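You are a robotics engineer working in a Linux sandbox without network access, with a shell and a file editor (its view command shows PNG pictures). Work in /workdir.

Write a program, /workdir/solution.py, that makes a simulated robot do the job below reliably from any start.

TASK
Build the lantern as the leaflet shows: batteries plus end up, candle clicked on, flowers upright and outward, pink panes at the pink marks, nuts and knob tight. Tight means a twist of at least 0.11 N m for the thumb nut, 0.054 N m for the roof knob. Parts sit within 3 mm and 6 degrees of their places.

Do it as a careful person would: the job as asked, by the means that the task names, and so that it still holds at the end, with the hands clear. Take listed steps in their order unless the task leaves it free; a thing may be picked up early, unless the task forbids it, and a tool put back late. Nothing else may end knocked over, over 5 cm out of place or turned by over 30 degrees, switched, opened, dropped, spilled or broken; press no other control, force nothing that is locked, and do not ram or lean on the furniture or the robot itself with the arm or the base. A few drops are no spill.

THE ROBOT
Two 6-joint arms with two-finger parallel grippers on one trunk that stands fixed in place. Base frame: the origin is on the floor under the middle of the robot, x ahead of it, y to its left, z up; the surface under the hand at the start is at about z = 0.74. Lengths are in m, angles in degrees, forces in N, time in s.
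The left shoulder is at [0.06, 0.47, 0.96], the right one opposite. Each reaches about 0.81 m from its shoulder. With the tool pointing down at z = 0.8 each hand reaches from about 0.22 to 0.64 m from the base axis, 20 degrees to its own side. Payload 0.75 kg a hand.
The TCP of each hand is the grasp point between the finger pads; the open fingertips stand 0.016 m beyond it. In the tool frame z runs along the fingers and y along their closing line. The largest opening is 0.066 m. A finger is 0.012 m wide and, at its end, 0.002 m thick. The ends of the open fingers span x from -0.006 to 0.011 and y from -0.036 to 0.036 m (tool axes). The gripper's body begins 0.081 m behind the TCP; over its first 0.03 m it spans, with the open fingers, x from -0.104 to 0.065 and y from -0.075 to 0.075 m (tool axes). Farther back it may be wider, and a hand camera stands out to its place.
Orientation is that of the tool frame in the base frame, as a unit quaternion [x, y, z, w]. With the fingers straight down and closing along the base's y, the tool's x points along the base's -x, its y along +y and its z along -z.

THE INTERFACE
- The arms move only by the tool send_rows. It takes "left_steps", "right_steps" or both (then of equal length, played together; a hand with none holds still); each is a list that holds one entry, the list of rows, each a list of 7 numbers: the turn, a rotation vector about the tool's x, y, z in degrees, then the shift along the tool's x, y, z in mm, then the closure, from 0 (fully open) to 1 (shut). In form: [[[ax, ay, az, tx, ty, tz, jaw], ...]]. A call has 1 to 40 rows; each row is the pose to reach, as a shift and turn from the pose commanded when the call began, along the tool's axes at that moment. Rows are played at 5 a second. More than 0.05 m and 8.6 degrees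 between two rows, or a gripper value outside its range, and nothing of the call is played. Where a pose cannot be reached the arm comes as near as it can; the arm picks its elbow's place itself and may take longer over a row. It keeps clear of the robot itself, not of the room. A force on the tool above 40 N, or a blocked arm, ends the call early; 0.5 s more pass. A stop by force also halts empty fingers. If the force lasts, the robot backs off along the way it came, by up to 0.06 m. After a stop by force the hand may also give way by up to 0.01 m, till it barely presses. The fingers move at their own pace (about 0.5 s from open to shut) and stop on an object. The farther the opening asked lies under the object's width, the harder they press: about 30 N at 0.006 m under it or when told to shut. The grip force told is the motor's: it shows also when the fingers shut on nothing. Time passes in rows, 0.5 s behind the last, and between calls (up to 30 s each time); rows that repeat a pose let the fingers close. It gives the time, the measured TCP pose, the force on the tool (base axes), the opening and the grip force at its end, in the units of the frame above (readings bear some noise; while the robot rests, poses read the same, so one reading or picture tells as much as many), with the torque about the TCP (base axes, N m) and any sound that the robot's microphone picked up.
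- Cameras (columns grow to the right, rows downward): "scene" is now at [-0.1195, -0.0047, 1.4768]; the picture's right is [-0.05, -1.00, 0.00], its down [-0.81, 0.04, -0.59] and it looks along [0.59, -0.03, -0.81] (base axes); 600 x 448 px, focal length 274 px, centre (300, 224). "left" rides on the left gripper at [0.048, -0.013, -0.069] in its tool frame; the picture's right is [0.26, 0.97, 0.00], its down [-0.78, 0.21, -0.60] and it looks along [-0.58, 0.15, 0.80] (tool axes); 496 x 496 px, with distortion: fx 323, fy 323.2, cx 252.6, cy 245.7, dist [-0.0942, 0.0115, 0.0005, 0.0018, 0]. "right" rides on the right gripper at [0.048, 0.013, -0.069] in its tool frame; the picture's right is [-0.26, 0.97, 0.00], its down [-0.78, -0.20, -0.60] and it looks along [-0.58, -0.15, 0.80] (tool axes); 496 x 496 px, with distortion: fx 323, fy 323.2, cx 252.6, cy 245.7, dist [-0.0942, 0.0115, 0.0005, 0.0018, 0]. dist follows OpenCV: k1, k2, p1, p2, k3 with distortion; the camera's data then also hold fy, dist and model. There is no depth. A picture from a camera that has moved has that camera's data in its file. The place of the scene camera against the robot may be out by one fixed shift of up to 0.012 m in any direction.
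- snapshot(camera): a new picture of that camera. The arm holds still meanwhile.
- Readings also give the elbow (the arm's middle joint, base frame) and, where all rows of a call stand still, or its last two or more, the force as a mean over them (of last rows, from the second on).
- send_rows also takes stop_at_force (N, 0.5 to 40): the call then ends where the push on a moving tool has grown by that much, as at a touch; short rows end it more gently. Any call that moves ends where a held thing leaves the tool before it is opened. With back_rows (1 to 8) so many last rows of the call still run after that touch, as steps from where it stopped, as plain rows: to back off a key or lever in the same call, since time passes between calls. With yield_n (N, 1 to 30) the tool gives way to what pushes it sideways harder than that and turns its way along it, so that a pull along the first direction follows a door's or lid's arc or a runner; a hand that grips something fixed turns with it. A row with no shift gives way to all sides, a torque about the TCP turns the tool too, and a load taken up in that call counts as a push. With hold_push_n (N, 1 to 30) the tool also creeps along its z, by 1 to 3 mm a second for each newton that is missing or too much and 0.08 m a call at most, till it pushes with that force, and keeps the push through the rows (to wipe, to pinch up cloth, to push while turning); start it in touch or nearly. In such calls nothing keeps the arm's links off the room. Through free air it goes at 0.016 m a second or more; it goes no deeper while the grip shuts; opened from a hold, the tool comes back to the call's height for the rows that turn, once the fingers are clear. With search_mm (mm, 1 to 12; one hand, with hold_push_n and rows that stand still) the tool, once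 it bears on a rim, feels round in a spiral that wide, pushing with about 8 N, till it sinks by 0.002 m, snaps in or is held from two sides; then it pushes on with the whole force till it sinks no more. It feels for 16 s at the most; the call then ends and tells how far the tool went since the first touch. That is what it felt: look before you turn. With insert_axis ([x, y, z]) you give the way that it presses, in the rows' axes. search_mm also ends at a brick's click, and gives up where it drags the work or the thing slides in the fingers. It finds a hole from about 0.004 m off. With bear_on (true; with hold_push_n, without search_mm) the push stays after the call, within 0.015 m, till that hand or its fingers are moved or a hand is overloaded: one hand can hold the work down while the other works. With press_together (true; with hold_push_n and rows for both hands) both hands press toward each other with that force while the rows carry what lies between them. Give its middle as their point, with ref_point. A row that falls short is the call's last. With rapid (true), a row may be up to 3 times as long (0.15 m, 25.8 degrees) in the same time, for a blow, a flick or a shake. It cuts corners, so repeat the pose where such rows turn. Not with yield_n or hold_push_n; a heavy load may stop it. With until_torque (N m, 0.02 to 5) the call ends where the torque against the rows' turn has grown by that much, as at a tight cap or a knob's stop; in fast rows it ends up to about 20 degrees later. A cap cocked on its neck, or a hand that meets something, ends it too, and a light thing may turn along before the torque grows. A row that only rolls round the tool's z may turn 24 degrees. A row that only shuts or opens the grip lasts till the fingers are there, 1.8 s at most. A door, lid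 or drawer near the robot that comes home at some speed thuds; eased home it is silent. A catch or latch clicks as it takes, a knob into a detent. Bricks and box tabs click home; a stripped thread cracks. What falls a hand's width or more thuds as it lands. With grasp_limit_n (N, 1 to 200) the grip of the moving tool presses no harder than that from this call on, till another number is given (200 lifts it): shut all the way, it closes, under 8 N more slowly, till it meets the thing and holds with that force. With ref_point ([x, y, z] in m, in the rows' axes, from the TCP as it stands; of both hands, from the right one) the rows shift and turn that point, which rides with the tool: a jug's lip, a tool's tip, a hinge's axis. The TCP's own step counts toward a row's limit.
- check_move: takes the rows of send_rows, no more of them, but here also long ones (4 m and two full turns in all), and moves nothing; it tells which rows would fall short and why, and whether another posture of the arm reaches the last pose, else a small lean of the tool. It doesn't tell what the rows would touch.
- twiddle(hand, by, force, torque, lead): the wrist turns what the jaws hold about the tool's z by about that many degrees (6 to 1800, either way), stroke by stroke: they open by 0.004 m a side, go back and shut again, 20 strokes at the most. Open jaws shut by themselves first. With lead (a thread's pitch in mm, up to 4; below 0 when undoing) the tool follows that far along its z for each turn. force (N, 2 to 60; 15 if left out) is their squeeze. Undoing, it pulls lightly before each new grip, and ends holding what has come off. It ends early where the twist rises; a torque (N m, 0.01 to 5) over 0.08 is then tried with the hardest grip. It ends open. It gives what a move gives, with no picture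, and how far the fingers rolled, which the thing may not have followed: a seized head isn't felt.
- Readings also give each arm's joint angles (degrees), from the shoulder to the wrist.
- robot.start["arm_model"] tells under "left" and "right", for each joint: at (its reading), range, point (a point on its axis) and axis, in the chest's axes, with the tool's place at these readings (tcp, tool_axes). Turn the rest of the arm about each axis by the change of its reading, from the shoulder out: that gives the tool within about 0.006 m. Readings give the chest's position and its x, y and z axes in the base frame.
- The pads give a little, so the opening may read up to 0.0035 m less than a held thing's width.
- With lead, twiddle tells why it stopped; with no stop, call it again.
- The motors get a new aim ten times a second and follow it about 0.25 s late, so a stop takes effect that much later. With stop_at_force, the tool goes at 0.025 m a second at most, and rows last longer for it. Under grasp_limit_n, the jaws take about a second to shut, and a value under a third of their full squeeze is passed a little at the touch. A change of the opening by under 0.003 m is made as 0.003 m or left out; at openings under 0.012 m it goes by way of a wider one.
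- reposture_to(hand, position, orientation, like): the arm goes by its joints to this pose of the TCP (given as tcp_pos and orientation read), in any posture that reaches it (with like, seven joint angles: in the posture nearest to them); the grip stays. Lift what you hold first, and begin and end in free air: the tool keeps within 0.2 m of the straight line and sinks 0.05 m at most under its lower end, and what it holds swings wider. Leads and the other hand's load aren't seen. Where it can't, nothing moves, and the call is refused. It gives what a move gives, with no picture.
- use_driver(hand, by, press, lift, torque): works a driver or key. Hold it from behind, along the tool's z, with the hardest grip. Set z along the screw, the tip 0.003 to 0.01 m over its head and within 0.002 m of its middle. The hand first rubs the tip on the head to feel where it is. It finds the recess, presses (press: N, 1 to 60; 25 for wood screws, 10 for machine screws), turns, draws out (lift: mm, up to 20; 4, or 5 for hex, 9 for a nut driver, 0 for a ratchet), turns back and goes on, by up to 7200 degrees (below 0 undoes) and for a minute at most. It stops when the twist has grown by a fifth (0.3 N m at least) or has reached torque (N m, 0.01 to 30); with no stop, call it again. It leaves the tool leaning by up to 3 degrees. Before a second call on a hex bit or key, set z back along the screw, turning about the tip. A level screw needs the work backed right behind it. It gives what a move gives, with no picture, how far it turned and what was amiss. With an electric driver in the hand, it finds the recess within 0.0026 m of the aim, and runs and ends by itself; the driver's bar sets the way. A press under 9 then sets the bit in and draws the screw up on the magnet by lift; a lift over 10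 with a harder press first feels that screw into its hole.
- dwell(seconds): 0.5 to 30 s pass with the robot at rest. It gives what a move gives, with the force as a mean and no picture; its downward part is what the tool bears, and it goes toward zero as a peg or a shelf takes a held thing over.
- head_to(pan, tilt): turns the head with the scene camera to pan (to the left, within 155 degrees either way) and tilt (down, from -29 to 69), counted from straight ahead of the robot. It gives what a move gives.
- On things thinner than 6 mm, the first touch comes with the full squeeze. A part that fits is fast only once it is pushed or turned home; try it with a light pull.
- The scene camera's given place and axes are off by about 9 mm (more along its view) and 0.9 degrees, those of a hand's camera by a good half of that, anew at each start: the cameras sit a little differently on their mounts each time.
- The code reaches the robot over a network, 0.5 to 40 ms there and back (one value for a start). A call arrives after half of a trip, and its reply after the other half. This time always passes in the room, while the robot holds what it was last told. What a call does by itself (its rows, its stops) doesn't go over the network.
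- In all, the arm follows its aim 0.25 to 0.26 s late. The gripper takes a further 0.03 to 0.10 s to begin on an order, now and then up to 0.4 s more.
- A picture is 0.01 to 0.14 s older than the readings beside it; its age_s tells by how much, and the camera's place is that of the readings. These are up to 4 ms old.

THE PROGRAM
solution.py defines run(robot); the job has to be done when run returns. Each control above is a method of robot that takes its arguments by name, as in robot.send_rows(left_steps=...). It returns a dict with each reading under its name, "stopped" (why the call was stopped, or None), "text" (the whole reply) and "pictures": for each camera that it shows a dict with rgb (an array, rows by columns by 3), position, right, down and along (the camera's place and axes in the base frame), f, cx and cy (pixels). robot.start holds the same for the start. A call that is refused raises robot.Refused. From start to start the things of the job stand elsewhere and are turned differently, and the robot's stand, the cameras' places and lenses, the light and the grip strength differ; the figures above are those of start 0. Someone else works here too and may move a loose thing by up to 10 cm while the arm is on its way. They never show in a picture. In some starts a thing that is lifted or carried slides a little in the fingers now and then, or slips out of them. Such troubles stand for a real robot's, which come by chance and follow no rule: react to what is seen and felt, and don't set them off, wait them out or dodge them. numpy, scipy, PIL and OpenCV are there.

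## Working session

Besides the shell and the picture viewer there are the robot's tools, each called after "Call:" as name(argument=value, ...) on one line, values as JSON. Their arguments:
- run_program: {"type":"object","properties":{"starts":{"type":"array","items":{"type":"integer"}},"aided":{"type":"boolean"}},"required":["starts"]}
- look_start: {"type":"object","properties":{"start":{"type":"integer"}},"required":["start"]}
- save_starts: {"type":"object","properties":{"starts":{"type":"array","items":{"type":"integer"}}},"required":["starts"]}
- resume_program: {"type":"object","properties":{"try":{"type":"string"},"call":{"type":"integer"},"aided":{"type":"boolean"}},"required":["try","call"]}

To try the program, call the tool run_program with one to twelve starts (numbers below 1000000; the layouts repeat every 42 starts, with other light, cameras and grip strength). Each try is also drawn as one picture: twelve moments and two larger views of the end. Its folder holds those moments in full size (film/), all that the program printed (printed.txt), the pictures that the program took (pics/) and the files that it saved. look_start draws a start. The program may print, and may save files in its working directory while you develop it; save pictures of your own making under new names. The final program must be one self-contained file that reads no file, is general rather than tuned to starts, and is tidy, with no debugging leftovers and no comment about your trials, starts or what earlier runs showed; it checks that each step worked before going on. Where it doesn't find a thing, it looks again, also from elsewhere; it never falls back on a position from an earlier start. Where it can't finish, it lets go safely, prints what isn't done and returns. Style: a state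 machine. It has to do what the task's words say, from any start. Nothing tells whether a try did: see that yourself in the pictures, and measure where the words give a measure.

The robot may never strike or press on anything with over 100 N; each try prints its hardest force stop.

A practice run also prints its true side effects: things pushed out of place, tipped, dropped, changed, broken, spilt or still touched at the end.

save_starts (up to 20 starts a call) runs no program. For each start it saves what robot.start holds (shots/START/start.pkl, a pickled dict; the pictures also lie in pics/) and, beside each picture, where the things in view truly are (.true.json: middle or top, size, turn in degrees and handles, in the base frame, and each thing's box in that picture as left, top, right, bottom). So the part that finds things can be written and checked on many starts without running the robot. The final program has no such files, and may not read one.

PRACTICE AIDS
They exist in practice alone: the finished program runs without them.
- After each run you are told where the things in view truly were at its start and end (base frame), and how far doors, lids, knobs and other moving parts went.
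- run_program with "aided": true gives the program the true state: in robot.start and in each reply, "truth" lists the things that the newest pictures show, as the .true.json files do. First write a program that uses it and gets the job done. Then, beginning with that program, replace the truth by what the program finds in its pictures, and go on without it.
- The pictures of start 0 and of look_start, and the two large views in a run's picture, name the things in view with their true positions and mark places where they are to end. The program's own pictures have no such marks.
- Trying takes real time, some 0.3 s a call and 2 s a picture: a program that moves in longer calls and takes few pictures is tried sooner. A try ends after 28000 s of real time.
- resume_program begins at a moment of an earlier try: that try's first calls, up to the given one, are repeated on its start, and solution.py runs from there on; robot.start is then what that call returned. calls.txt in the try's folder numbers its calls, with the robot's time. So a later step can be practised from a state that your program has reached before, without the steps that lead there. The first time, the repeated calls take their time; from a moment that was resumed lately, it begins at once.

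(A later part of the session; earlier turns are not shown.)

```bash
cd /workdir/src; cat s00_head.py s10_kinematics.py s20_shape.py s25_parts.py
```

```text
"""Builds the flower lantern with two arms.

Lengths are in mm and angles in radians. Poses are 4x4 matrices in the kit's frame: its origin is
on the mat under the middle of the lantern's base, x points away from the robot and z up.
"""
import copy
import itertools
from functools import cached_property

import cv2
import numpy as np
from scipy.linalg import block_diag
from scipy.ndimage import minimum_filter1d
from scipy.spatial import ConvexHull
from scipy.spatial.transform import Rotation

cv2.setNumThreads(1)
DEG = np.pi / 180
UP = np.array([0.0, 0.0, 1.0])
HANDS = ("left", "right")


# ---------------------------------------------------------------- rigid motions

def rot_about(axis, a):
    """Rotation matrices about a coordinate axis, for one angle or an array of them."""
    i, j = (axis + 1) % 3, (axis + 2) % 3
    R = np.zeros(np.shape(a) + (3, 3))
    R[..., axis, axis] = 1
    R[..., i, i] = R[..., j, j] = np.cos(a)
    R[..., j, i] = np.sin(a)
    R[..., i, j] = -R[..., j, i]
    return R


def rot_x(a):
    return rot_about(0, a)


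def rot_y(a):
    return rot_about(1, a)


def rot_z(a):
    return rot_about(2, a)


def rot_exp(w):
    return cv2.Rodrigues(np.asarray(w, float))[0]


def rot_log(R):
    v = 0.5 * np.array([R[2, 1] - R[1, 2], R[0, 2] - R[2, 0], R[1, 0] - R[0, 1]])
    s, c = np.linalg.norm(v), 0.5 * (np.trace(R) - 1)
    if c < -0.9:
        return Rotation.from_matrix(R).as_rotvec()
    return v if s < 1e-9 else v * np.arctan2(s, c) / s


def pose(p=(0, 0, 0), R=np.eye(3)):
    T = np.zeros(np.broadcast_shapes(np.shape(p)[:-1], np.shape(R)[:-2]) + (4, 4))
    T[..., :3, :3], T[..., :3, 3], T[..., 3, 3] = R, p, 1
    return T


def inverse(T):
    return np.linalg.inv(T)


def apply(T, points):
    """Points (or one point) moved by a pose; a stack of poses gives a stack of results."""
    if T.ndim == 2:
        return np.asarray(points) @ T[:3, :3].T + T[:3, 3]
    return np.atleast_2d(points) @ np.swapaxes(T[..., :3, :3], -1, -2) + T[..., None, :3, 3]


def shifted(T, d):
    return pose(T[..., :3, 3] + d, T[..., :3, :3])


def about(point, R):
    """The motion that turns by R about a point."""
    return pose(point, R) @ pose(-point)


def nudged(T, x):
    """T shifted by x[:3] and turned by x[3:] about its own origin, both in the parent's axes."""
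    return pose(T[:3, 3] + x[:3], rot_exp(x[3:]) @ T[:3, :3])


def offset(A, B):
    """The x with nudged(B, x) == A."""
    return np.r_[A[:3, 3] - B[:3, 3], rot_log(A[:3, :3] @ B[:3, :3].T)]


def lever(d):
    """Takes a nudge about one point to the same nudge about a point d farther on."""
    J = np.eye(6)
    J[:3, 3:] = np.cross(np.eye(3), d).T
    return J


def turned(R):
    """Takes a nudge into axes turned by R."""
    return np.kron(np.eye(2), R)


def length(v):
    return np.linalg.norm(v, axis=-1)


def unit(v):
    return v / (length(v)[..., None] + 1e-12)


def angle_between(a, b):
    return np.arccos(np.clip(np.sum(unit(a) * unit(b), -1), -1, 1))


def turn_onto(a, b):
    """The least rotation that takes the direction a to b."""
    axis = np.cross(a, b)
    if length(axis) < 1e-9:
        axis = np.cross(a, [0.3, 0.8, 0.5])
    return rot_exp(unit(axis) * angle_between(a, b))


def aimed(heading, pitch, roll=0.0):
    """Tool axes: from straight down, leant by pitch toward heading and rolled about the fingers."""
    return rot_z(heading) @ rot_y(-pitch) @ rot_z(roll) @ np.diag([-1.0, 1.0, -1.0])


def combinations(*lists):
    """Every choice of one value from each list, as one flat array per list."""
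    return [a.ravel() for a in np.meshgrid(*lists, indexing="ij")]


def spread(shift, turn):
    """A 6x6 covariance from standard deviations in mm and degrees (numbers or triples)."""
    return np.diag(np.r_[np.broadcast_to(shift, 3), np.broadcast_to(turn, 3) * DEG] ** 2)


# DEBUG
import time, sys
def note(*words):
    print(*[np.round(w, 2) if isinstance(w, (float, np.ndarray)) else w for w in words])


def show(x):
    return np.r_[x[:3], x[3:] / DEG]
from s00_head import *


# ---------------------------------------------------------------- kinematics and its calibration

SHOULDER = {"left": np.array([60.0, 470, 960]), "right": np.array([60.0, -470, 960])}
UPPER_ARM, FOREARM, HAND = np.array([59.55, 0, 300]), 300.0, 199.8
FLANGE_TO_TOOL = np.array([[0, 0, 1.0], [0, 1, 0], [-1, 0, 0]])
JOINT_LOW = np.array([-120, -95, 12, -166, 12, -166]) * DEG
JOINT_HIGH = np.array([120, 66, 165, 166, 119, 166]) * DEG


def forward(q):
    """Tool pose in the shoulder's frame, and a point on and the axis of each joint."""
    q = np.asarray(q)
    R1 = rot_z(q[..., 0])
    R3 = R1 @ rot_y(q[..., 1] + q[..., 2] - np.pi / 2)
    R4 = R3 @ rot_x(q[..., 3])
    R6 = R4 @ rot_y(q[..., 4]) @ rot_x(q[..., 5])
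    elbow = R1 @ rot_y(q[..., 1]) @ UPPER_ARM
    wrist = elbow + FOREARM * R3[..., 0]
    points = np.stack([0 * elbow, 0 * elbow, elbow, wrist, wrist, wrist], -2)
    axes = np.stack([R1[..., 2], R1[..., 1], R1[..., 1], R3[..., 0], R4[..., 1], R6[..., 0]], -2)
    return pose(wrist + HAND * R6[..., 0], R6 @ FLANGE_TO_TOOL), points, axes


def backward(T):
    """Joint angles for tool poses in the shoulder's frame, with the wrist bent down; NaN out of reach."""
    R6 = T[..., :3, :3] @ FLANGE_TO_TOOL.T
    wrist = T[..., :3, 3] - HAND * R6[..., 0]
    upper, slant = length(UPPER_ARM), np.arctan2(UPPER_ARM[0], UPPER_ARM[2])
    c = (length(wrist) ** 2 - upper ** 2 - FOREARM ** 2) / (2 * upper * FOREARM)
    bend = np.arccos(np.where(np.abs(c) <= 1, c, np.nan))
    q1 = np.arctan2(wrist[..., 1], wrist[..., 0])
    q2 = np.arctan2(length(wrist[..., :2]), wrist[..., 2]) - np.arctan2(FOREARM * np.sin(bend), upper + FOREARM * c) - slant
    M = np.swapaxes(rot_z(q1) @ rot_y(q2 + bend + slant - np.pi / 2), -1, -2) @ R6
    return np.stack([q1, q2, bend + slant, np.arctan2(M[..., 1, 0], -M[..., 2, 0]),
                     np.arccos(np.clip(M[..., 0, 0], -1, 1)), np.arctan2(M[..., 0, 1], M[..., 0, 2])], -1)


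def joint_room(q):
    """By what angle the hand may turn before a joint, or the arm's length, is at its end; negative beyond that."""
    stretch = 3.0 * (0.996 - np.cos((q[..., 2] - 0.196) / 2))
    return np.nan_to_num(np.minimum(np.minimum(q - JOINT_LOW, JOINT_HIGH - q).min(-1), stretch), nan=-9)


def camera_mount(hand):
    side = 1 if hand == "left" else -1
    axes = np.array([[side * 0.2563, 0.9666, 0], [-0.7757, side * 0.2052, -0.5967], [-0.5766, side * 0.153, 0.8025]])
    u, _, vt = np.linalg.svd(axes.T)
    return pose([47.8, -side * 12.7, -69.3], u @ vt)


class Calibration:
    """Where an arm and its camera truly are for given joint readings.

    Its 18 unknowns are the shoulder's pose, the joints' zeros and the camera's place on the tool.
    """

    DOUBT = np.r_[15, 15, 3, np.array([0.6, 0.6, 1, 1.3, 0.7, 0.4, 3.5, 1.6, 2.2]) * DEG, 4.5, 3.5, 5, np.full(3, 0.35 * DEG)]

    def __init__(self, hand, kit):
        self.shoulder, self.zero, self.mount = inverse(kit) @ pose(SHOULDER[hand]), np.zeros(6), camera_mount(hand)

    def adjust(self, x):
        self.shoulder, self.zero, self.mount = nudged(self.shoulder, x[:6]), self.zero + x[6:12], nudged(self.mount, x[12:])

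    def tool(self, q):
        return self.shoulder @ forward(q + self.zero)[0]

    def joints(self, T):
        return backward(inverse(self.shoulder) @ T) - self.zero

    def camera(self, q):
        return self.tool(q) @ self.mount

    def forearm(self, q):
        """The pose of the elbow, with x along the forearm."""
        _, points, axes = forward(q + self.zero)
        along, across = axes[..., 3, :], axes[..., 2, :]
        return self.shoulder @ pose(points[..., 2, :], np.stack([along, across, np.cross(along, across)], -1))

    def skeleton(self, q):
        """Shoulder, elbow, wrist and the root of the fingers."""
        T, points, _ = forward(q + self.zero)
        line = np.concatenate([points[..., 1:4, :], (T[..., :3, 3] - 90 * T[..., :3, 2])[..., None, :]], -2)
        return apply(self.shoulder, line)

    def by_joints(self, q, point):
        """How the joints nudge the hand about a point."""
        _, points, axes = forward(q + self.zero)
        points, axes = apply(self.shoulder, points), axes @ self.shoulder[:3, :3].T
        return np.c_[np.cross(axes, point - points), axes].T

    def slopes(self, q):
        """How the unknowns nudge the camera."""
        eye = self.camera(q)[:3, 3]
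        return np.c_[lever(eye - self.shoulder[:3, 3]), self.by_joints(q, eye), turned(self.tool(q)[:3, :3])]
from s10_kinematics import *


# ---------------------------------------------------------------- shapes

def square(x, y, z, dx, dy):
    return np.array([(x + i * dx / 2, y + j * dy / 2, z) for i, j in ((-1, -1), (1, -1), (1, 1), (-1, 1))], float)


def ring(x, y, z, r, n):
    a = np.linspace(0, 2 * np.pi, n, endpoint=False)
    return np.c_[x + r * np.cos(a), y + r * np.sin(a), z + 0 * a]


def cuboid(xs, ys, zs):
    return np.array(list(itertools.product(xs, ys, zs)), float)


class Shape:
    """A rigid thing as convex solids (to hide and to hit), and edges and coloured patches (to be seen)."""

    def __init__(self, step=2.0, colour=None):
        self.step, self.colour = step, colour
        self.solids, self.rounds, self.patches = [], [], []
        self.points, self.tangents = np.zeros((0, 3)), np.zeros((0, 3))
        self.skin = np.zeros((0, 3), np.float32)

    def solid(self, corners, spacing=5.0):
        """Adds a convex solid; points along its sharp ridges join the skin that may touch other things."""
        corners = np.asarray(corners, float)
        hull = ConvexHull(corners)
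        planes = np.unique(hull.equations.round(5), axis=0)
        skin = [corners]
        for face, others, normal in zip(hull.simplices, hull.neighbors, hull.equations[:, :3]):
            for k, other in enumerate(others):
                a, b = sorted(np.delete(face, k))
                if normal @ hull.equations[other, :3] < 0.99:
                    n = int(length(corners[a] - corners[b]) / spacing)
                    skin.append(np.linspace(corners[a], corners[b], n + 2)[1:-1])
        skin = np.unique(np.vstack(skin).round(2), axis=0).astype(np.float32)
        middle = (corners.min(0) + corners.max(0)) / 2
        self.solids.append((planes.astype(np.float32), skin, middle, length(corners - middle).max()))
        self.skin = np.vstack([self.skin, skin])
        if self.colour:
            a, b, c = corners[hull.simplices].transpose(1, 0, 2)
            areas = length(np.cross(b - a, c - a))[:, None] * hull.equations[:, :3]
            self.patches.append((self.colour, (a + b + c) / 3, areas))

    def edge(self, points, tangents):
        self.points = np.vstack([self.points, points])
        self.tangents = np.vstack([self.tangents, tangents])

    def line(self, a, b):
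        a, b = np.asarray(a, float), np.asarray(b, float)
        n = max(2, round(length(b - a) / self.step))
        self.edge(np.linspace(a, b, n + 2)[1:-1], np.tile(unit(b - a), (n, 1)))

    def loop(self, corners):
        for a, b in zip(corners, np.roll(corners, -1, axis=0)):
            self.line(a, b)

    def circle(self, x, y, z, r):
        points = ring(x, y, z, r, max(12, int(2 * np.pi * r / self.step)))
        self.edge(points, np.cross(UP, points - (x, y, z)) / r)

    def box(self, x, y, z0, z1, dx, dy, edges=True):
        low, high = square(x, y, z0, dx, dy), square(x, y, z1, dx, dy)
        self.solid(np.vstack([low, high]))
        if edges:
            self.loop(low)
            self.loop(high)
            for a, b in zip(low, high):
                self.line(a, b)

    def barrel(self, x, y, z0, z1, r0, r1=None, rims=(True, True), outline=True):
        r1 = r0 if r1 is None else r1
        n = 6 if max(r0, r1) < 5 else 10 if max(r0, r1) < 15 else 16
        self.solid(np.vstack([ring(x, y, z0, r0, n), ring(x, y, z1, r1, n)]), 8.0)
        for show, r, z in zip(rims, (r0, r1), (z0, z1)):
            if show:
                self.circle(x, y, z, r)
        if outline:
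            self.rounds.append((x, y, z0, z1, r0, r1))

    def edges_from(self, eye):
        """All edge samples, with the outlines of round solids as seen from eye."""
        points, tangents = [self.points], [self.tangents]
        for x, y, z0, z1, r0, r1 in self.rounds:
            d = np.hypot(eye[0] - x, eye[1] - y)
            r_eye = r0 + (r1 - r0) * (eye[2] - z0) / (z1 - z0)
            if abs(r_eye) >= d:
                continue
            n = max(2, int(np.hypot(z1 - z0, r1 - r0) / self.step))
            for side in (-1, 1):
                a = np.arctan2(eye[1] - y, eye[0] - x) + side * np.arccos(r_eye / d)
                low, high = (np.array([x + r * np.cos(a), y + r * np.sin(a), z]) for r, z in ((r0, z0), (r1, z1)))
                points.append(np.linspace(low, high, n + 2)[1:-1])
                tangents.append(np.tile(unit(high - low), (n, 1)))
        return np.vstack(points), np.vstack(tangents)

    def hides(self, eye, points, slack=0.15):
        """Which points lie behind one of the solids, but for one that houses the eye; all in the shape's frame."""
        hidden = np.zeros(len(points), bool)
        rays = points - eye
        sights = unit(rays)
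        for planes, _, middle, radius in self.solids:
            d = middle - eye
            near = np.flatnonzero(~hidden & (d @ d - np.maximum(sights @ d, 0) ** 2 < (radius + 2) ** 2))
            start = planes[:, :3] @ eye + planes[:, 3] + slack
            if len(near) and start.max() > 12:
                rate = rays[near] @ planes[:, :3].T
                t = -start / np.where(np.abs(rate) < 1e-9, 1e-9, rate)
                hidden[near] = np.maximum(np.where(rate < 0, t, 0).max(1), 0) < np.minimum(np.where(rate >= 0, t, 1).min(1), 1)
        return hidden


def depth_of(points, planes, T):
    """For each pose in T: how near the points, moved by it, come to the convex solid with these planes."""
    moved = (planes @ T).astype(np.float32)
    return (moved[..., :3] @ points.T + moved[..., 3:]).max(1).min(1)


def clearance(shape, poses, things, enough=25.0):
    """The least gap between the shape, at each of the poses, and the things [(shape, pose)]; at most enough."""
    poses = np.reshape(poses, (-1, 4, 4))
    gap = np.full(len(poses), enough)
    middles = apply(poses, np.array([s[2] for s in shape.solids]))
    radii = np.array([s[3] for s in shape.solids])
    for other, place in things:
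        theirs = apply(place, np.array([s[2] for s in other.solids]))
        rough = length(middles[:, :, None] - theirs) - radii[:, None] - np.array([s[3] for s in other.solids])
        if rough.min() >= enough:
            continue
        T = inverse(place) @ poses
        back = inverse(T)
        for i, j in zip(*np.nonzero(rough.min(0) < enough)):
            mine, solid = shape.solids[i], other.solids[j]
            k = np.flatnonzero((rough[:, i, j] < gap) & (gap > -1))
            k = k[(apply(T[k], mine[2])[:, 0] @ solid[0][:, :3].T + solid[0][:, 3]).max(1) - mine[3] < gap[k]]
            if len(k):
                gap[k] = np.minimum.reduce([gap[k], depth_of(mine[1], solid[0], T[k]), depth_of(solid[1], mine[0], back[k])])
    return gap
from s20_shape import *


# ---------------------------------------------------------------- the grippers and the kit

FINGERTIP = 15.7
WIDEST = 66.0
MAT_HEIGHT = 751.0
TABLE, WALL = -11.0, -650.0
DECK = 21.6
POCKET = DECK - 6
ROD_TOP = 152.8
RODS = [(50.0, 50.0), (50.0, -50.0), (-50.0, 50.0), (-50.0, -50.0)]
STANDS = [(5.0, -180.0), (5.0, -310.0), (75.0, -180.0), (75.0, -310.0)]
MAT = (-205.0, 115.0, -390.0, 390.0)
BORE = 9.5
THREAD_PITCH = 1.0
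PAD = np.array([3.3, 0, 9.5])
GRIPPERS = {}


def gripper_shape(hand, gap):
    """The gripper's solids in the tool's frame."""
    key = hand, round(gap * 5) / 5
    if key not in GRIPPERS:
        if len(GRIPPERS) > 80:
            GRIPPERS.clear()
        shape = GRIPPERS[key] = Shape()
        for side in (-1, 1):
            def finger(points):
                return (np.array(points, float) + (0, key[1] / 2, 0)) * (1, side, 1)
            shape.solid(finger([(x, y, FINGERTIP) for x in (-1.7, 8.3) for y in (0, 1.8)]
                               + [(x, y, -51) for x in (-26, 21.5) for y in (6.6, 31)]))
            shape.solid(finger(np.vstack([cuboid((-28, 23), (6.6, 31), (-51, -56)), cuboid((-17, 17), (2, 28), (-82,))])), 7)
        side = -1 if hand == "left" else 1
        shape.solid(np.vstack([cuboid((-16, 16), (-75, 75), (-81, -102)), cuboid((-37,), (-25, 25), (-89, -102)),
                               cuboid((28,), (-32, 32), (-95, -102))]), 7)
        shape.solid(cuboid((-39, 16), (-26, 26), (-133, -102)), 10)
        shape.solid(np.vstack([ring(0, 0, z, 38, 8) for z in (-133, -215)]), 12)
        shape.solid([(x, y, z) for x, z in ((-104, -93), (-120, -118), (-85, -137), (-39, -130), (-39, -113)) for y in (-26, 26)], 8)
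        shape.solid([(x, side * y, z) for x, z in ((16, -88), (46, -69), (65, -80), (65, -90), (50, -102), (16, -102))
                     for y in (0, 27)], 8)
    return GRIPPERS[key]


def finger_edges(gap):
    """The edges of the fingers that their own camera sees."""
    shape = Shape()
    a, b, c, apex = (-1.62, -0.08, 15.6), (8.2, 0.04, 15.8), (8.2, 1.71, 15.8), (1.9, 1.86, -1.84)
    for side in (-1, 1):
        for ends in ((a, b), (a, (-20.14, 5.06, -36.1)), (b, (18.09, 5.55, -36.1)), (c, (18.51, 24.72, -36.1)),
                     (apex, (8.63, 5.32, -36.1)), (apex, (-10.28, 5.17, -36.1))):
            shape.line(*(np.array(ends) + (0, gap / 2, 0)) * (1, side, 1))
    return shape


def forearm_shape():
    shape = Shape()
    shape.solid(cuboid((0, FOREARM), (-34, 34), (-28, 28)), 15)
    return shape


def base_shape():
    """The lantern's base with its pockets, pink marks and rods."""
    shape = Shape(3.0)
    shape.box(0, 0, 0, DECK, 150, 150)
    shape.loop(square(0, 0, DECK, 25, 43))
    for side in (-1, 1):
        shape.loop(square(side * 67, 0, DECK + 0.2, 10, 50))
    for x, y in RODS:
        shape.loop(square(x, y, DECK, 23.4, 23.4))
        shape.barrel(x, y, DECK, ROD_TOP - 1.5, 2.95, rims=(False, False))
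        shape.circle(x, y, ROD_TOP, 1.9)
    return shape


def racks_shape():
    """What is fixed to the mat, and the mat's outline."""
    shape = Shape(2.5)
    shape.box(-150, 0, 0, 13.5, 30, 84)
    for side in (-1, 1):
        shape.circle(-150, side * 25, 13.5, 7.7)
        shape.box(-90, 300 + side * 51.5, 0, 14, 94, 17, edges=False)
    for x, y in STANDS:
        shape.box(x, y, 0, 15.5, 21, 69.5, edges=False)
    shape.step = 6.0
    shape.loop(square((MAT[0] + MAT[1]) / 2, (MAT[2] + MAT[3]) / 2, 0, MAT[1] - MAT[0], MAT[3] - MAT[2]))
    return shape


def stand_shape():
    """Two bars with a slot for a pane between them."""
    shape = Shape(2.0)
    for side in (-1, 1):
        shape.box(side * 6.5, 0, 0, 16, 8.7, 70.3)
    return shape


def ground_shape():
    shape = Shape()
    shape.solid(cuboid(MAT[:2], MAT[2:], (TABLE, 0)), 1e3)
    shape.solid(cuboid((-500, 500), (WALL, 900), (TABLE - 200, TABLE)), 1e4)
    return shape


def leaflet_shape():
    """A board that leans back from its foot, and the room behind it."""
    shape = Shape(8.0)
    face = [(0, -212, TABLE), (0, 212, TABLE), (145, 212, 255), (145, -212, 255)]
    shape.solid(face + [(200, y, TABLE) for y in (-212, 212)], 20)
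    shape.loop(np.array(face, float))
    return shape


def holder_shape():
    shape = Shape(1.5, "dark")
    shape.box(0, 0, 0, 6, 21.5, 40.5)
    shape.barrel(0, 0, 6, 9, 27, outline=False)
    shape.box(0, 0, 9, 45.8, 21.8, 40.8)
    for y in (-BORE, BORE):
        shape.circle(0, y, 45.8, 7.8)
    return shape


def battery_shape():
    shape = Shape(1.2, "navy")
    shape.barrel(0, 0, 0, 35, 7)
    shape.colour = "silver"
    shape.barrel(0, 0, 35, 49, 7, rims=(False, True))
    return shape


def candle_shape():
    shape = Shape(2.0, "cream")
    shape.barrel(0, 0, 0, 63.3, 27)
    shape.barrel(0, 0, 63.3, 66, 27, 23.7, rims=(False, True), outline=False)
    shape.colour = "amber"
    shape.barrel(0, 0, 71, 85, 4.4, 0.8, rims=(False, False))
    return shape


def post_shape():
    shape = Shape(2.0, "dark")
    shape.box(0, 0, 0, 120, 22, 22, edges=False)
    outline = np.vstack([apply(pose(R=rot_z(k * np.pi / 2)), [(11, -11, 0), (11, -2.4, 0), (6, -2.4, 0), (6, 2.4, 0), (11, 2.4, 0)])
                         for k in range(4)])
    for z in (0, 120):
        shape.loop(outline + (0, 0, z))
        shape.circle(0, 0, z, 3.6)
    shape.step = 4.0
    for corner in outline[::5]:
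        shape.line(corner, corner + (0, 0, 120))
    return shape


def pane_shape(colour):
    """The flowers are on the face toward -x."""
    shape = Shape(3.0, colour)
    shape.box(0, 0, 0, 113, 3, 87)
    return shape


def frame_shape():
    shape = Shape(3.0, "brown")
    for k, outline in itertools.product(range(4), ([(36, -15), (36, 15), (66, 15), (66, -15)], [(36, 15), (15, 36), (15, 66), (66, 66), (66, 15)])):
        shape.solid(apply(pose(R=rot_z(k * np.pi / 2)), [(x, y, z) for x, y in outline for z in (0, 6)]), 8)
    for z in (0, 6):
        shape.loop(square(0, 0, z, 132, 132))
        shape.circle(0, 0, z, 36)
        for x, y in RODS:
            shape.circle(x, y, z, 3.6)
    return shape


def nut_shape():
    shape = Shape(1.2, "brass")
    shape.barrel(0, 0, 0, 3, 6.4, rims=(True, False))
    shape.barrel(0, 0, 3, 12, 11.3)
    for z in (0, 12):
        shape.circle(0, 0, z, 3.15)
    return shape


def roof_shape():
    shape = Shape(2.0, "dark")
    shape.barrel(0, 0, 0, 5.6, 35, rims=(True, False), outline=False)
    shape.barrel(0, 0, 5.6, 7.8, 46, outline=False)
    shape.barrel(0, 0, 7.8, 27.8, 46, 13.7, rims=(False, False))
    shape.barrel(0, 0, 27.8, 46, 13.7)
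    shape.barrel(0, 0, 46, 54, 2.9, rims=(False, False))
    return shape


def knob_shape():
    shape = Shape(1.2, "brass")
    shape.barrel(0, 0, 0, 2, 7, rims=(True, False))
    shape.barrel(0, 0, 2, 12, 12.8)
    for z0, z1, r0, r1 in ((12, 14.6, 11, 9.6), (14.6, 16.7, 9.6, 5.6), (16.7, 17.5, 5.6, 1.5)):
        shape.barrel(0, 0, z0, z1, r0, r1, rims=(False, False))
    shape.circle(0, 0, 0, 3)
    return shape


class Kind:
    """A kind of part: its shape, how often it repeats about its z axis, the ways it rests and the ways to hold it.

    Each way to rest is a tilt, in degrees, after a turn about the part's axis.
    """

    def __init__(self, name, shape, turns, middle, rests=((0, 0),)):
        self.name, self.shape, self.turns, self.middle = name, shape, turns, np.array([0, 0, middle])
        self.rests = [rot_y(tilt * DEG) @ rot_z(turn * DEG) for tilt, turn in rests]
        self.colours = list(dict.fromkeys(patch[0] for patch in shape.patches))
        self.radius = length(shape.skin - self.middle).max()
        self.tools, self.widths, self.costs = np.zeros((0, 4, 4)), np.zeros(0), np.zeros(0)
        low = shape.skin[shape.skin[:, 2] < 0.1]
        self.foot = low[[np.argmax(low @ (np.cos(a), np.sin(a), 0)) for a in (np.arange(4) + 0.4) * np.pi / 2]].astype(float)

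    def hold(self, width, points, pitches, heading=0, cost=0.0, short=0.0):
        """Adds the grips that have the pads at one of the points, or short of it, and leave the rest of the part alone."""
        k, pitch, roll = combinations(range(len(points)), np.array(pitches) * DEG, (0, np.pi))
        R = aimed(heading * DEG, pitch, roll)
        tools = pose(np.array(points)[k] - R @ (PAD + short * UP), R)
        tools = tools[clearance(gripper_shape("left", width + 6), tools, [(self.shape, np.eye(4))], 3.0) > 1.5]
        lever_arm = length(apply(tools, PAD)[:, 0, :2])
        self.tools = np.vstack([self.tools, tools])
        self.widths = np.r_[self.widths, np.full(len(tools), width)]
        self.costs = np.r_[self.costs, cost + 0.01 * lever_arm]
        return self

    def variants(self, T):
        """The poses that look the same as T; for a round part the first has its y axis level."""
        first = np.arctan2(T[2, 1], T[2, 0]) if self.turns > 4 and T[2, 2] < 0.999 else 0
        return T @ pose(R=rot_z(first + np.arange(self.turns) * 2 * np.pi / self.turns))


def on_axis(*heights):
    return [(0, 0, z) for z in heights]


ROUND = 24
ANY_WAY = (0, 0), (90, 0), (180, 0)
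FOREARM_SHAPE = forearm_shape()
BASE = Kind("base", base_shape(), 2, 11)
STAND = Kind("stand", stand_shape(), 2, 8)
HOLDER = (Kind("battery holder", holder_shape(), 2, 23, ((0, 0), (113, 0), (100, 90), (180, 0)))
          .hold(21.8, [(0, y, z) for y in (0, -12) for z in (30, 39)], range(-30, 91, 10), 90)
          .hold(40.8, on_axis(30, 39), range(0, 91, 10), 0))
BATTERY = (Kind("battery", battery_shape(), ROUND, 25, ANY_WAY).hold(14, on_axis(42), range(0, 141, 10), short=1)
           .hold(14, on_axis(25), range(30, 151, 10), cost=0.3, short=1.5).hold(14, on_axis(8), range(45, 181, 15), cost=0.5, short=1))
CANDLE = Kind("candle", candle_shape(), ROUND, 35, ANY_WAY[:2]).hold(54, on_axis(52, 40), range(0, 131, 10)).hold(54, on_axis(15), range(90, 181, 15), cost=0.5)
POST = (Kind("corner post", post_shape(), 4, 60, ANY_WAY[:2]).hold(22, on_axis(108, 90), range(0, 101, 10))
        .hold(31, on_axis(108, 90), range(20, 101, 10), 45, 1.0).hold(22, on_axis(60, 25), range(45, 136, 15), cost=0.3))
PANES = [Kind(f"{colour} pane", pane_shape(colour), 1, 56, ()).hold(3, [(0, y, 103) for y in (-30, -15, 0, 15, 30)], range(-90, 91, 10), 90)
         .hold(3, [(0, y, z) for y in (-30, 30) for z in (80, 45)], range(-105, 106, 15), 90, 0.3) for colour in ("pink", "blue")]
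FRAME = Kind("top frame", frame_shape(), 4, 3).hold(30, [(-51, 0, 3)], range(-50, 51, 10), 90)
NUT = Kind("thumb nut", nut_shape(), ROUND, 7, ANY_WAY).hold(22.6, on_axis(10), range(0, 61, 10)).hold(22.6, on_axis(7), range(75, 181, 15), cost=0.5)
ROOF = Kind("roof", roof_shape(), ROUND, 15, ((0, 0), (130, 0))).hold(27.4, on_axis(39), range(0, 71, 10))
KNOB = Kind("roof knob", knob_shape(), ROUND, 9, ANY_WAY).hold(25.4, on_axis(10), range(0, 61, 10)).hold(25.4, on_axis(7), range(75, 181, 15), cost=0.5)


class Part:
    """One loose part: where it was last seen (None if lost), and whether it has been built in."""

    def __init__(self, kind, T):
        self.kind, self.shape, self.pose = kind, kind.shape, T
        self.built = kind is BASE

    @property
    def middle(self):
        return apply(self.pose, self.kind.middle)


def racked_parts():
    """The parts that come in their own stands on the mat."""
    return ([Part(POST, pose((65, 150 + 60 * k, 0))) for k in range(4)] + [Part(FRAME, pose((-90, 300, 14)))]
            + [Part(kind, pose((x + 0.4, y, 0), rot_y(-2.4 * DEG))) for kind, (x, y) in zip(PANES * 2, STANDS)])
```

```bash
cd /workdir/src; cat s30_vision.py s50_arm.py
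```

```text
from s25_parts import *


# ---------------------------------------------------------------- pictures and edge fitting

COLOURS = {
    "dark": ((-5, 0.035, -0.07), (-0.3, 0.26, 0.03)), "silver": ((-0.6, 0.06, -0.04), (1, 0.3, 0.04)),
    "navy": ((-2, -2, -0.04), (0.2, -0.25, 0.3)), "cream": ((-0.7, 0.24, 0.005), (1, 0.42, 0.08)),
    "brass": ((-3, 0.72, 0.11), (1, 4, 1.5)), "brown": ((-2, 0.3, -0.08), (-0.1, 0.65, 0.005)),
    "amber": ((-2, 0.6, 0.03), (1, 3, 0.8)), "pink": ((-1.5, 0.15, -0.5), (1, 0.8, -0.07)), "blue": ((-1, -0.8, -0.04), (1, -0.06, 0.08))}


def likeness(rgb, mat, colour):
    """From 0 to 1: how well the brightness, warmth and greenness of pixels, against the mat's, keep to a colour's bounds."""
    tone = np.log((rgb + 4) / (mat + 4)) @ np.array([[1 / 3, 1, -0.5], [1 / 3, 0, 1], [1 / 3, -1, -0.5]])
    low, high = COLOURS[colour]
    return np.clip(0.5 + np.minimum(tone - low, high - tone) / (0.3, 0.06, 0.03), 0, 1).min(-1)


class Picture:
    """One camera picture with its lens, and the edge maps that fits are scored on.

    A look adds the camera's true pose, the hands' shapes, the mat's colour and the shares of the landmarks found.
    """

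    def __init__(self, data):
        self.rgb = np.ascontiguousarray(data["rgb"])
        self.size = np.array(self.rgb.shape[1::-1])
        self.focal = np.array([data["f"], data.get("fy", data["f"])], float)
        self.centre = np.array([data["cx"], data["cy"]], float)
        self.dist = np.array(data.get("dist", np.zeros(5)), float)
        u, _, vt = np.linalg.svd(np.array([data["right"], data["down"], data["along"]]).T)
        self.told = pose(1000 * np.array(data["position"]), u @ vt)
        self.camera, self.hands, self.mat, self.shares = self.told, [], None, {}
        self.maps = {}
        self.grain = float(np.median(np.abs(self.slopes[0][::2, ::2])))

    @cached_property
    def smooth(self):
        return cv2.GaussianBlur(self.rgb.astype(np.float32), (0, 0), 0.7)

    @cached_property
    def slopes(self):
        return [cv2.Sobel(self.smooth, -1, i, 1 - i, ksize=3) / 8 for i in (1, 0)]

    @cached_property
    def floor(self):
        """The slope from which an edge begins to count."""
        return 1.0 + 1.5 * self.grain + 0.012 * cv2.blur(self.smooth.mean(2), (5, 5))

    def cut(self, points=None):
        """A copy without the maps, of the whole picture or of the piece that shows the points."""
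        piece = copy.copy(self)
        piece.maps = {}
        for name in ("smooth", "slopes", "floor"):
            piece.__dict__.pop(name, None)
        if points is not None:
            uv = self.pixels(points)
            low = np.clip(uv.min(0) - 20, 0, self.size - 40).astype(int)
            high = np.clip(uv.max(0) + 20, low + 40, self.size).astype(int)
            piece.rgb, piece.size, piece.centre = self.rgb[low[1]:high[1], low[0]:high[0]], high - low, self.centre - low
        return piece

    def pixels(self, points):
        return self.project(apply(inverse(self.camera), points))

    def colours(self, points):
        uv = np.clip(np.rint(self.pixels(points)).astype(int), 0, self.size - 1)
        return cv2.blur(self.rgb, (3, 3))[uv[:, 1], uv[:, 0]].astype(float)

    def shows(self, points, things, slack=-1.0):
        """Which of the points are in the picture, and not behind the hands or the things."""
        k = np.flatnonzero(self.inside(apply(inverse(self.camera), points)))
        for shape, T in self.hands + things:
            back = inverse(T)
            k = k[~shape.hides(apply(back, self.camera[:3, 3]), apply(back, points[k]), slack)]
        return np.isin(np.arange(len(points)), k)

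    def project(self, Q):
        """Pixels of points given in the camera's frame."""
        z = np.maximum(Q[..., 2], 1.0)
        x, y = Q[..., 0] / z, Q[..., 1] / z
        k1, k2, p1, p2, k3 = self.dist
        r2 = np.minimum(x * x + y * y, 2.5)
        g = 1 + r2 * (k1 + r2 * (k2 + r2 * k3))
        return self.centre + self.focal * np.stack([x * g + 2 * p1 * x * y + p2 * (r2 + 2 * x * x),
                                                    y * g + p1 * (r2 + 2 * y * y) + 2 * p2 * x * y], -1)

    def inside(self, Q, margin=3):
        uv = self.project(Q)
        return (Q[..., 2] > 15) & (uv > margin).all(-1) & (uv < self.size - 1 - margin).all(-1)

    def sample(self, image, uv):
        uv = np.asarray(uv, np.float32)
        return cv2.remap(image, uv[..., 0], uv[..., 1], cv2.INTER_LINEAR, borderMode=cv2.BORDER_REPLICATE)

    def edge_map(self, reach):
        """For 8 directions: how well an edge of that direction passes within reach pixels."""
        if 0 not in self.maps:
            maps, (gx, gy) = [], self.slopes
            for a in np.arange(8) * np.pi / 8:
                c, s = np.float32(np.cos(a)), np.float32(np.sin(a))
                across, along = (np.sqrt((g * g).mean(2)) for g in (gx * c + gy * s, gy * c - gx * s))
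                m = np.maximum(across - 1.2 * along, 0) / self.floor
                maps.append(m * m / (1 + m * m))
            self.maps[0] = np.uint8(255 * np.array(maps))
        if reach not in self.maps:
            disc = cv2.getStructuringElement(cv2.MORPH_ELLIPSE, (2 * reach + 1,) * 2)
            wide = [cv2.GaussianBlur(cv2.dilate(m, disc), (0, 0), 0.3 + 0.6 * reach) for m in self.maps[0]]
            self.maps[reach] = np.int8([0.5 * m - 0.3 * cv2.blur(m, (8 * reach + 9,) * 2) for m in wide])
        return self.maps[reach]

    def find_edges(self, uv, normal, reach):
        """The offset along each normal to the best edge nearby, and that edge's weight."""
        steps = np.arange(-np.ceil(reach) - 1, np.ceil(reach) + 1.25, 0.5)
        tangent = normal @ [[0, 1], [-1, 0]]
        at = uv[:, None] + steps[None, :, None] * normal[:, None]
        gx, gy = (sum(self.sample(g, at + k * tangent[:, None]) for k in (-1.2, 0, 1.2)) / 3 for g in self.slopes)
        across = np.sqrt(((gx * normal[:, None, :1] + gy * normal[:, None, 1:]) ** 2).mean(2))
        along = np.sqrt(((gx * tangent[:, None, :1] + gy * tangent[:, None, 1:]) ** 2).mean(2))
        strength = np.maximum(across - 1.2 * along, 0)[:, 1:-1] / self.sample(self.floor, at)[:, 1:-1]
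        before, here, after = across[:, :-2], across[:, 1:-1], across[:, 2:]
        weight = np.where((here >= before) & (here > after), strength ** 2 / (1 + strength ** 2), 0)
        merit = weight * (1 + strength) ** 0.3 * np.exp(-0.5 * (steps[1:-1] / (0.6 * reach)) ** 2)
        i, k = np.arange(len(uv)), merit.argmax(1)
        fine = 0.25 * (before[i, k] - after[i, k]) / np.minimum(before[i, k] - 2 * here[i, k] + after[i, k], -1e-6)
        return steps[1:-1][k] + np.clip(fine, -0.25, 0.25), weight[i, k]


class Match:
    """A fitted pose, the information behind it, and the share of the expected edges that was found, in all and per view."""

    def __init__(self, T, info, found, counts, surprise=0.0):
        self.pose, self.info, self.count = T, info, counts.sum()
        self.shares = (found / np.maximum(counts, 1))[counts >= 15]
        self.share = self.shares.mean() if len(self.shares) and self.count >= 25 else 0.0
        self.merit = self.share - 0.002 * surprise


class Fit:
    """Fits the pose of a rigid group of shapes to the edges of one or more pictures.

    views: (picture, camera pose, [(shape, pose) that may hide the group]) in one common frame.
    group: [(shape, pose in the group's frame)].
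    slack: by how much each view may be off sideways, and by what share of its distance along the line of sight.
    """

    def __init__(self, views, group, slack=(0.0, 0.0)):
        self.views, self.group, self.slack = views, group, slack

    def visible(self, T, limit=900):
        """For each view the edge samples in sight: points and tangents in the group's frame."""
        found = []
        for picture, camera, others in self.views:
            M = inverse(camera) @ T
            eye = inverse(M)[:3, 3]
            parts = [(A, *shape.edges_from(apply(inverse(A), eye))) for shape, A in self.group]
            P = np.vstack([apply(A, p) for A, p, _ in parts])
            D = np.vstack([d @ A[:3, :3].T for A, _, d in parts])
            sight = P - eye
            span = np.linalg.norm(np.cross(unit(sight), D), axis=1)
            keep = np.flatnonzero(picture.inside(apply(M, P)) & (span > 0.2))
            if len(keep) > 3 * limit:
                keep = keep[np.linspace(0, len(keep) - 1, 3 * limit).astype(int)]
            for shape, A in self.group:
                keep = keep[~shape.hides(apply(inverse(A), eye), apply(inverse(A), P[keep]))]
            for shape, A in others:
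                B = inverse(A) @ T
                keep = keep[~shape.hides(apply(B, eye), apply(B, P[keep] - 1.5 * unit(sight[keep])), -0.6)]
            if len(keep) > limit:
                keep = keep[np.linspace(0, len(keep) - 1, limit).astype(int)]
            found.append((P[keep], D[keep]))
        return found

    def linearise(self, T, seen, errors):
        """For each view, off by its error: pixels, edge normals and d(pixel)/d(nudge of T)."""
        out = []
        for (picture, camera, _), (P, D), error in zip(self.views, seen, errors):
            R = camera[:3, :3]
            arm = P @ T[:3, :3].T
            Q = (arm + T[:3, 3] + error - camera[:3, 3]) @ R
            uv = picture.project(Q)
            slope = np.stack([(picture.project(Q + 0.01 * R[k]) - uv) / 0.01 for k in range(3)], -1)
            tangent = unit(np.einsum("nij,nj->ni", slope, D @ T[:3, :3].T))
            out.append((uv, tangent @ [[0, 1], [-1, 0]], np.concatenate([slope, np.cross(arm[:, None], slope)], -1)))
        return out

    def search(self, T, cov, keep, budget):
        """Poses within about 2.5 sigma of T where many edges of the right direction lie."""
        lines = self.linearise(T, self.visible(T, 160), np.zeros((len(self.views), 3)))
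        if sum(len(uv) for uv, _, _ in lines) < 12:
            return [T], 1.0
        values, vectors = np.linalg.eigh(cov)
        root = vectors * np.sqrt(np.maximum(values, 0))
        effect = np.vstack([np.einsum("ni,nij->nj", n, J) for _, n, J in lines]) @ root
        _, sizes, axes = np.linalg.svd(effect / np.sqrt(len(effect)), full_matrices=False)
        step = 1.3
        while np.prod(2 * np.floor(2.5 * sizes / step) + 1) > 2 * budget:
            step *= 1.15
        counts = np.floor(2.5 * sizes / step).astype(int)
        if not counts.any():
            return [T], 1.0
        grid = np.array(list(itertools.product(*[np.arange(-c, c + 1) * step / (s + 1e-9) for c, s in zip(counts, sizes)])))
        grid = grid[(grid ** 2).sum(1) < 10]
        moves = grid @ axes @ root.T
        score = -0.004 * (grid ** 2).sum(1)
        for (picture, _, _), (uv, normal, J) in zip(self.views, lines):
            if len(uv):
                at = np.rint(uv + (moves @ J.reshape(-1, 6).T).reshape(len(moves), -1, 2)).astype(int)
                at = np.clip(at, 0, picture.size - 1)
                direction = np.rint(np.arctan2(normal[:, 1], normal[:, 0]) * 8 / np.pi).astype(int) % 8
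                score += picture.edge_map(int(np.clip(round(0.6 * step), 1, 4)))[direction, at[..., 1], at[..., 0]].sum(1) / (127 * len(effect))
        best = []
        while len(best) < keep and score.max() > -1:
            k = score.argmax()
            best.append(nudged(T, moves[k]))
            score[np.linalg.norm((grid - grid[k]) * sizes, axis=1) < 2.1 * step] = -2
        return best, step

    def refine(self, T, prior, cov, reaches):
        """Moves T onto the edges nearby, looking so many pixels far in each round."""
        m = len(self.views)
        sights = np.array([T[:3, 3] - camera[:3, 3] for _, camera, _ in self.views])
        roots = self.slack[0] * np.eye(3) + self.slack[1] * sights[:, :, None] * unit(sights)[:, None]
        stiffness, errors = block_diag(np.linalg.inv(cov), np.eye(3 * m)), np.zeros(3 * m)
        for n, reach in enumerate(reaches):
            if n % 3 == 0:
                seen = self.visible(T)
                counts = np.array([len(P) for P, _ in seen])
                if counts.sum() < 12:
                    return Match(T, np.zeros((6, 6)), np.zeros(m), counts)
            rows = []
            for v, (uv, normal, J) in enumerate(self.linearise(T, seen, np.einsum("vij,vj->vi", roots, errors.reshape(m, 3)))):
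                if len(uv):
                    A = np.zeros((len(uv), 6 + 3 * m))
                    A[:, :6] = np.einsum("ni,nij->nj", normal, J)
                    A[:, 6 + 3 * v:9 + 3 * v] = A[:, :3] @ roots[v]
                    rows.append((A, *self.views[v][0].find_edges(uv, normal, reach)))
            A, gap, weight = (np.concatenate(part) for part in zip(*rows))
            trust = np.repeat(240 / np.maximum(counts, 60), counts)
            x, away = np.zeros(6 + 3 * m), np.r_[offset(T, prior), errors]
            for _ in range(4):
                w = trust * weight / (1 + ((gap - A @ x) / (0.3 * reach)) ** 2) ** 2
                info = (A.T * w) @ A
                x = np.linalg.solve(info + stiffness, (A.T * w) @ gap - stiffness @ away)
            T, errors = nudged(T, x[:6]), errors + x[6:]
        found = np.bincount(np.repeat(range(m), counts), weight * np.exp(-0.5 * ((gap - A @ x) / 0.7) ** 2), m)
        info = info[:6, :6] - info[:6, 6:] @ np.linalg.solve(info[6:, 6:] + np.eye(3 * m), info[6:, :6])
        away = np.r_[offset(T, prior), errors]
        return Match(T, info, found, counts, away @ stiffness @ away)

    def rough(self, prior, cov, keep, budget=2500):
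        """The best match round the prior, not yet refined to the end."""
        starts, step = self.search(prior, cov, keep, budget)
        return max((self.refine(T, prior, cov, (max(3, 1.5 * step), max(3, step), 2.5)) for T in starts), key=lambda match: match.merit)

    def finish(self, T, prior, cov):
        return self.refine(T, prior, cov, (2.5, 2, 2, 1.6, 1.6))

    def solve(self, prior, cov, keep=4):
        return self.finish(self.rough(prior, cov, keep).pose, prior, cov)
from s30_vision import *


# ---------------------------------------------------------------- moving an arm

STIFFNESS = np.array([80, 225, 240, 30, 80, 9]) * 1000.0


class Trouble(Exception):
    """A step did not go as planned."""


def travel(a, b):
    """How far the hand's farthest corner moves between tool poses."""
    corners = np.array([[0, 0, 60.0], [-100, 0, -90], [0, 75, -90], [0, -75, -90]])
    return length(apply(a, corners) - apply(b, corners)).max(-1)


def subdivide(corners, step):
    """Postures along the straight joint path through the corners, about step mm apart."""
    path = [corners[0]]
    for a, b in zip(corners, corners[1:]):
        T = forward(np.linspace(a, b, 5))[0]
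        path += list(np.linspace(a, b, int(travel(T[:-1], T[1:]).sum() / step) + 2)[1:])


class Arm:
    """One arm: its readings, its calibration, and commands that allow for sag and friction.

    In a tight place its way_out holds the fingers' opening and the shift that get the hand free.
    """

    def __init__(self, robot, hand):
        self.robot, self.hand, self.partner = robot, hand, None
        self.cal = Calibration(hand, np.eye(4))
        self.held, self.grip, self.width = None, None, 0.0
        self.way_out = None
        self.jaw = 0.0
        self.bias, self.side = np.zeros(6), np.zeros(6)
        self.friction = np.array([0.1, 0.75, 0.2, 0.1, 0.1, 0.1]) * DEG
        self.heard, self.astray = "", False
        self.read(robot.start)
        self.aim = self.q.copy()
        self.command = forward(self.q)[0]

    def read(self, reply):
        p, quaternion = (reply[f"{self.hand}_{key}"] for key in ("tcp_pos", "orientation"))
        self.q = backward(pose(1000 * np.array(p) - SHOULDER[self.hand], Rotation.from_quat(quaternion).as_matrix()))
        self.gap = 1000 * reply[f"{self.hand}_finger_gap"]
        self.force, self.torque = (np.array(reply[f"{self.hand}_{key}"]) for key in ("ft_force", "wrist_torque"))

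    def call(self, control, **arguments):
        """Uses one of the robot's controls and takes both arms' readings from the reply."""
        reply = getattr(self.robot, control)(**arguments)
        self.read(reply)
        self.partner.read(reply)
        self.heard += "".join(line for line in reply["text"].splitlines() if line.startswith("heard"))
        return reply

    @property
    def tool(self):
        return self.cal.tool(self.q)

    @property
    def empty(self):
        """Whether the fingers have shut farther than the held part allows."""
        return self.gap < max(self.width - 5, 0.4)

    @property
    def shape(self):
        return gripper_shape(self.hand, self.gap)

    def sag(self, q):
        wrist = length(forward(q)[1][3, :2])
        return np.array([0, 0.0022 * wrist, 0.5, 0, 0, 0]) * DEG + self.bias

    def rows(self, commands, jaws):
        """Poses (in the shoulder's frame, as read) and closures as the argument of send_rows."""
        steps, turn = [], np.zeros(3)
        for D, jaw in zip(inverse(self.command) @ np.array(commands), jaws):
            r = rot_log(D[:3, :3])
            turn = min((r, r - 2 * np.pi * unit(r)), key=lambda v: length(v - turn))
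            steps.append([float(v) for v in (*turn / DEG, *D[:3, 3], jaw)])
        return {f"{self.hand}_steps": [steps]}

    def reaches(self, postures):
        """Asks the robot whether it would follow a path of postures to the end."""
        picks = np.unique(np.linspace(0, len(postures) - 1, 36).astype(int))
        commands = [forward(q - self.sag(q))[0] for q in np.asarray(postures)[picks]]
        try:
            return "short" not in self.robot.check_move(**self.rows(commands, [self.jaw] * len(commands)))["text"]
        except self.robot.Refused:
            return False

    def send(self, commands, jaw=None, **options):
        """Plays poses as rows; returns why the robot stopped, or None."""
        jaws = np.broadcast_to(self.jaw if jaw is None else jaw, len(commands))
        rows, last = [], self.command
        for T, closure in zip(commands, jaws):
            x = offset(T, last)
            n = int(max(length(x[:3]) / 48, length(x[3:]) / (8.3 * DEG))) + 1
            rows += [(nudged(last, x * k / n), closure) for k in range(1, n + 1)]
            last = T
        for first in range(0, len(rows), 40):
            reply = self.call("send_rows", **self.rows(*zip(*rows[first:first + 40])), **options)
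            self.command, self.jaw = rows[first:first + 40][-1]
            stopped = reply["stopped"] or ("out of reach" if "out of reach" in reply["text"] else None)
            if stopped:
                self.resume()
                self.astray = True
            if self.held and self.empty:
                raise Trouble(f"the {self.held.kind.name} slipped out of the fingers")
            if stopped:
                return stopped
        return None

    def resume(self):
        """After the robot has set its own aim, takes the present posture as the one commanded."""
        self.aim, self.side = self.q.copy(), np.zeros(6)
        self.command = forward(self.q - self.sag(self.q))[0]

    def play(self, postures, strain=0.0):
        """Goes through postures, one per row, leading each moving joint by its friction and by a strain.

        When the shoulder starts the other way, its lead is changed over gently, or the arm would overshoot.
        """
        commands = []
        for q in postures:
            side = np.where(np.abs(q - self.aim) > 0.04 * DEG, np.sign(q - self.aim), self.side)
            leads = [(self.aim, self.side + share * (side - self.side)) for share in (0.6, 0.9) if not commands and side[1] != self.side[1]]
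            commands += [forward(at - self.sag(at) + lead * self.friction + strain)[0] for at, lead in leads + [(q, side)]]
            self.aim, self.side = q, side
        return self.send(commands + commands[-1:])

    def strain(self, point, force):
        """How far the joints give when the hand pushes down at a point with a force."""
        return -force * self.cal.by_joints(self.aim, point)[2] / STIFFNESS

    def adapt(self, before):
        """Learns sag and friction from where a slow move through free air came to rest."""
        miss = np.clip(self.q - self.aim, -DEG, DEG) * ((self.aim - before) * self.side > 0.5 * DEG)
        self.bias += 0.2 * miss
        self.friction = np.clip(self.friction - 0.15 * miss * self.side, 0, 1.2 * DEG)

    def sweep(self, path, speeds):
        """A move through free air along postures, each passed at its speed in mm a row, easing in and out."""
        T = forward(path)[0]
        turns = length(Rotation.from_matrix(T[1:, :3, :3] @ np.swapaxes(T[:-1, :3, :3], 1, 2)).as_rotvec())
        way = np.r_[0, np.cumsum(np.maximum(length(np.diff(T[:, :3, 3], axis=0)), turns / DEG * 5.5) / speeds[1:] + 1e-6)]
        n = int(way[-1]) + 3
        pace = np.minimum(np.minimum(np.arange(1, n + 1), np.arange(n, 0, -1)), 3) + 0.0
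        marks = np.cumsum(pace) / pace.sum() * way[-1]
        return self.play(np.stack([np.interp(marks, way, path[:, j]) for j in range(6)], 1))

    def glide(self, goal, step=8.0, free=False, partly=False):
        """A straight move, step mm a row; if partly will do, as far as the arm reaches."""
        before, start = self.aim, self.cal.tool(self.aim)
        x, n = offset(goal, start), int(travel(goal, start) / step) + 1
        postures = self.cal.joints(np.array([nudged(start, x * k / n) for k in range(1, n + 1)]))
        reached = np.cumprod(joint_room(postures) > -6 * DEG) > 0
        if not reached.all() and not partly:
            raise Trouble("the arm does not reach")
        stopped = self.play(postures[reached])
        if free and not stopped:
            self.adapt(before)
        return stopped

    def miss(self, goal, point):
        return apply(self.tool, point) - apply(goal, point)

    def settle(self, goal, point, tolerance=1.0, height=2.0, tries=4, correction=0.0):
        """Corrects the aim in free air until a point of the tool is read to be where the goal has it.

        Returns the correction, which is best kept for the next few millimetres.
        """
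        correction = correction + np.zeros(3)
        for _ in range(tries):
            miss = self.miss(goal, point)
            miss *= np.r_[[length(miss[:2]) > tolerance] * 2, abs(miss[2]) > height]
            if not miss.any():
                break
            correction -= 0.7 * miss
            if length(correction) > 10:
                raise Trouble(f"the {self.hand} hand is held back by something")
            if self.glide(shifted(goal, correction), 4.0):
                raise Trouble(f"the {self.hand} arm was stopped")
        return correction

    def relax(self):
        """Stops pushing on whatever the hand touches."""
        pushing = self.command
        self.resume()
        command, self.command = self.command, pushing
        self.send([command])

    def open_to(self, gap):
        jaw = float(np.clip(1 - gap / WIDEST, 0, 1))
        if abs(jaw - self.jaw) > 0.03:
            self.send([self.command] * 2, jaw)

    def shut(self, force=200):
        self.send([self.command] * 3, 1.0, grasp_limit_n=force)

    def repose(self, q):
        """Commands a posture outright, which also makes the commanded pose known again."""
        self.aim, self.side, self.astray = q, np.zeros(6), False
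        self.command = forward(q - self.sag(q))[0]
        self.call("reposture_to", hand=self.hand, position=list((self.command[:3, 3] + SHOULDER[self.hand]) / 1000),
                  orientation=list(Rotation.from_matrix(self.command[:3, :3]).as_quat()))
```

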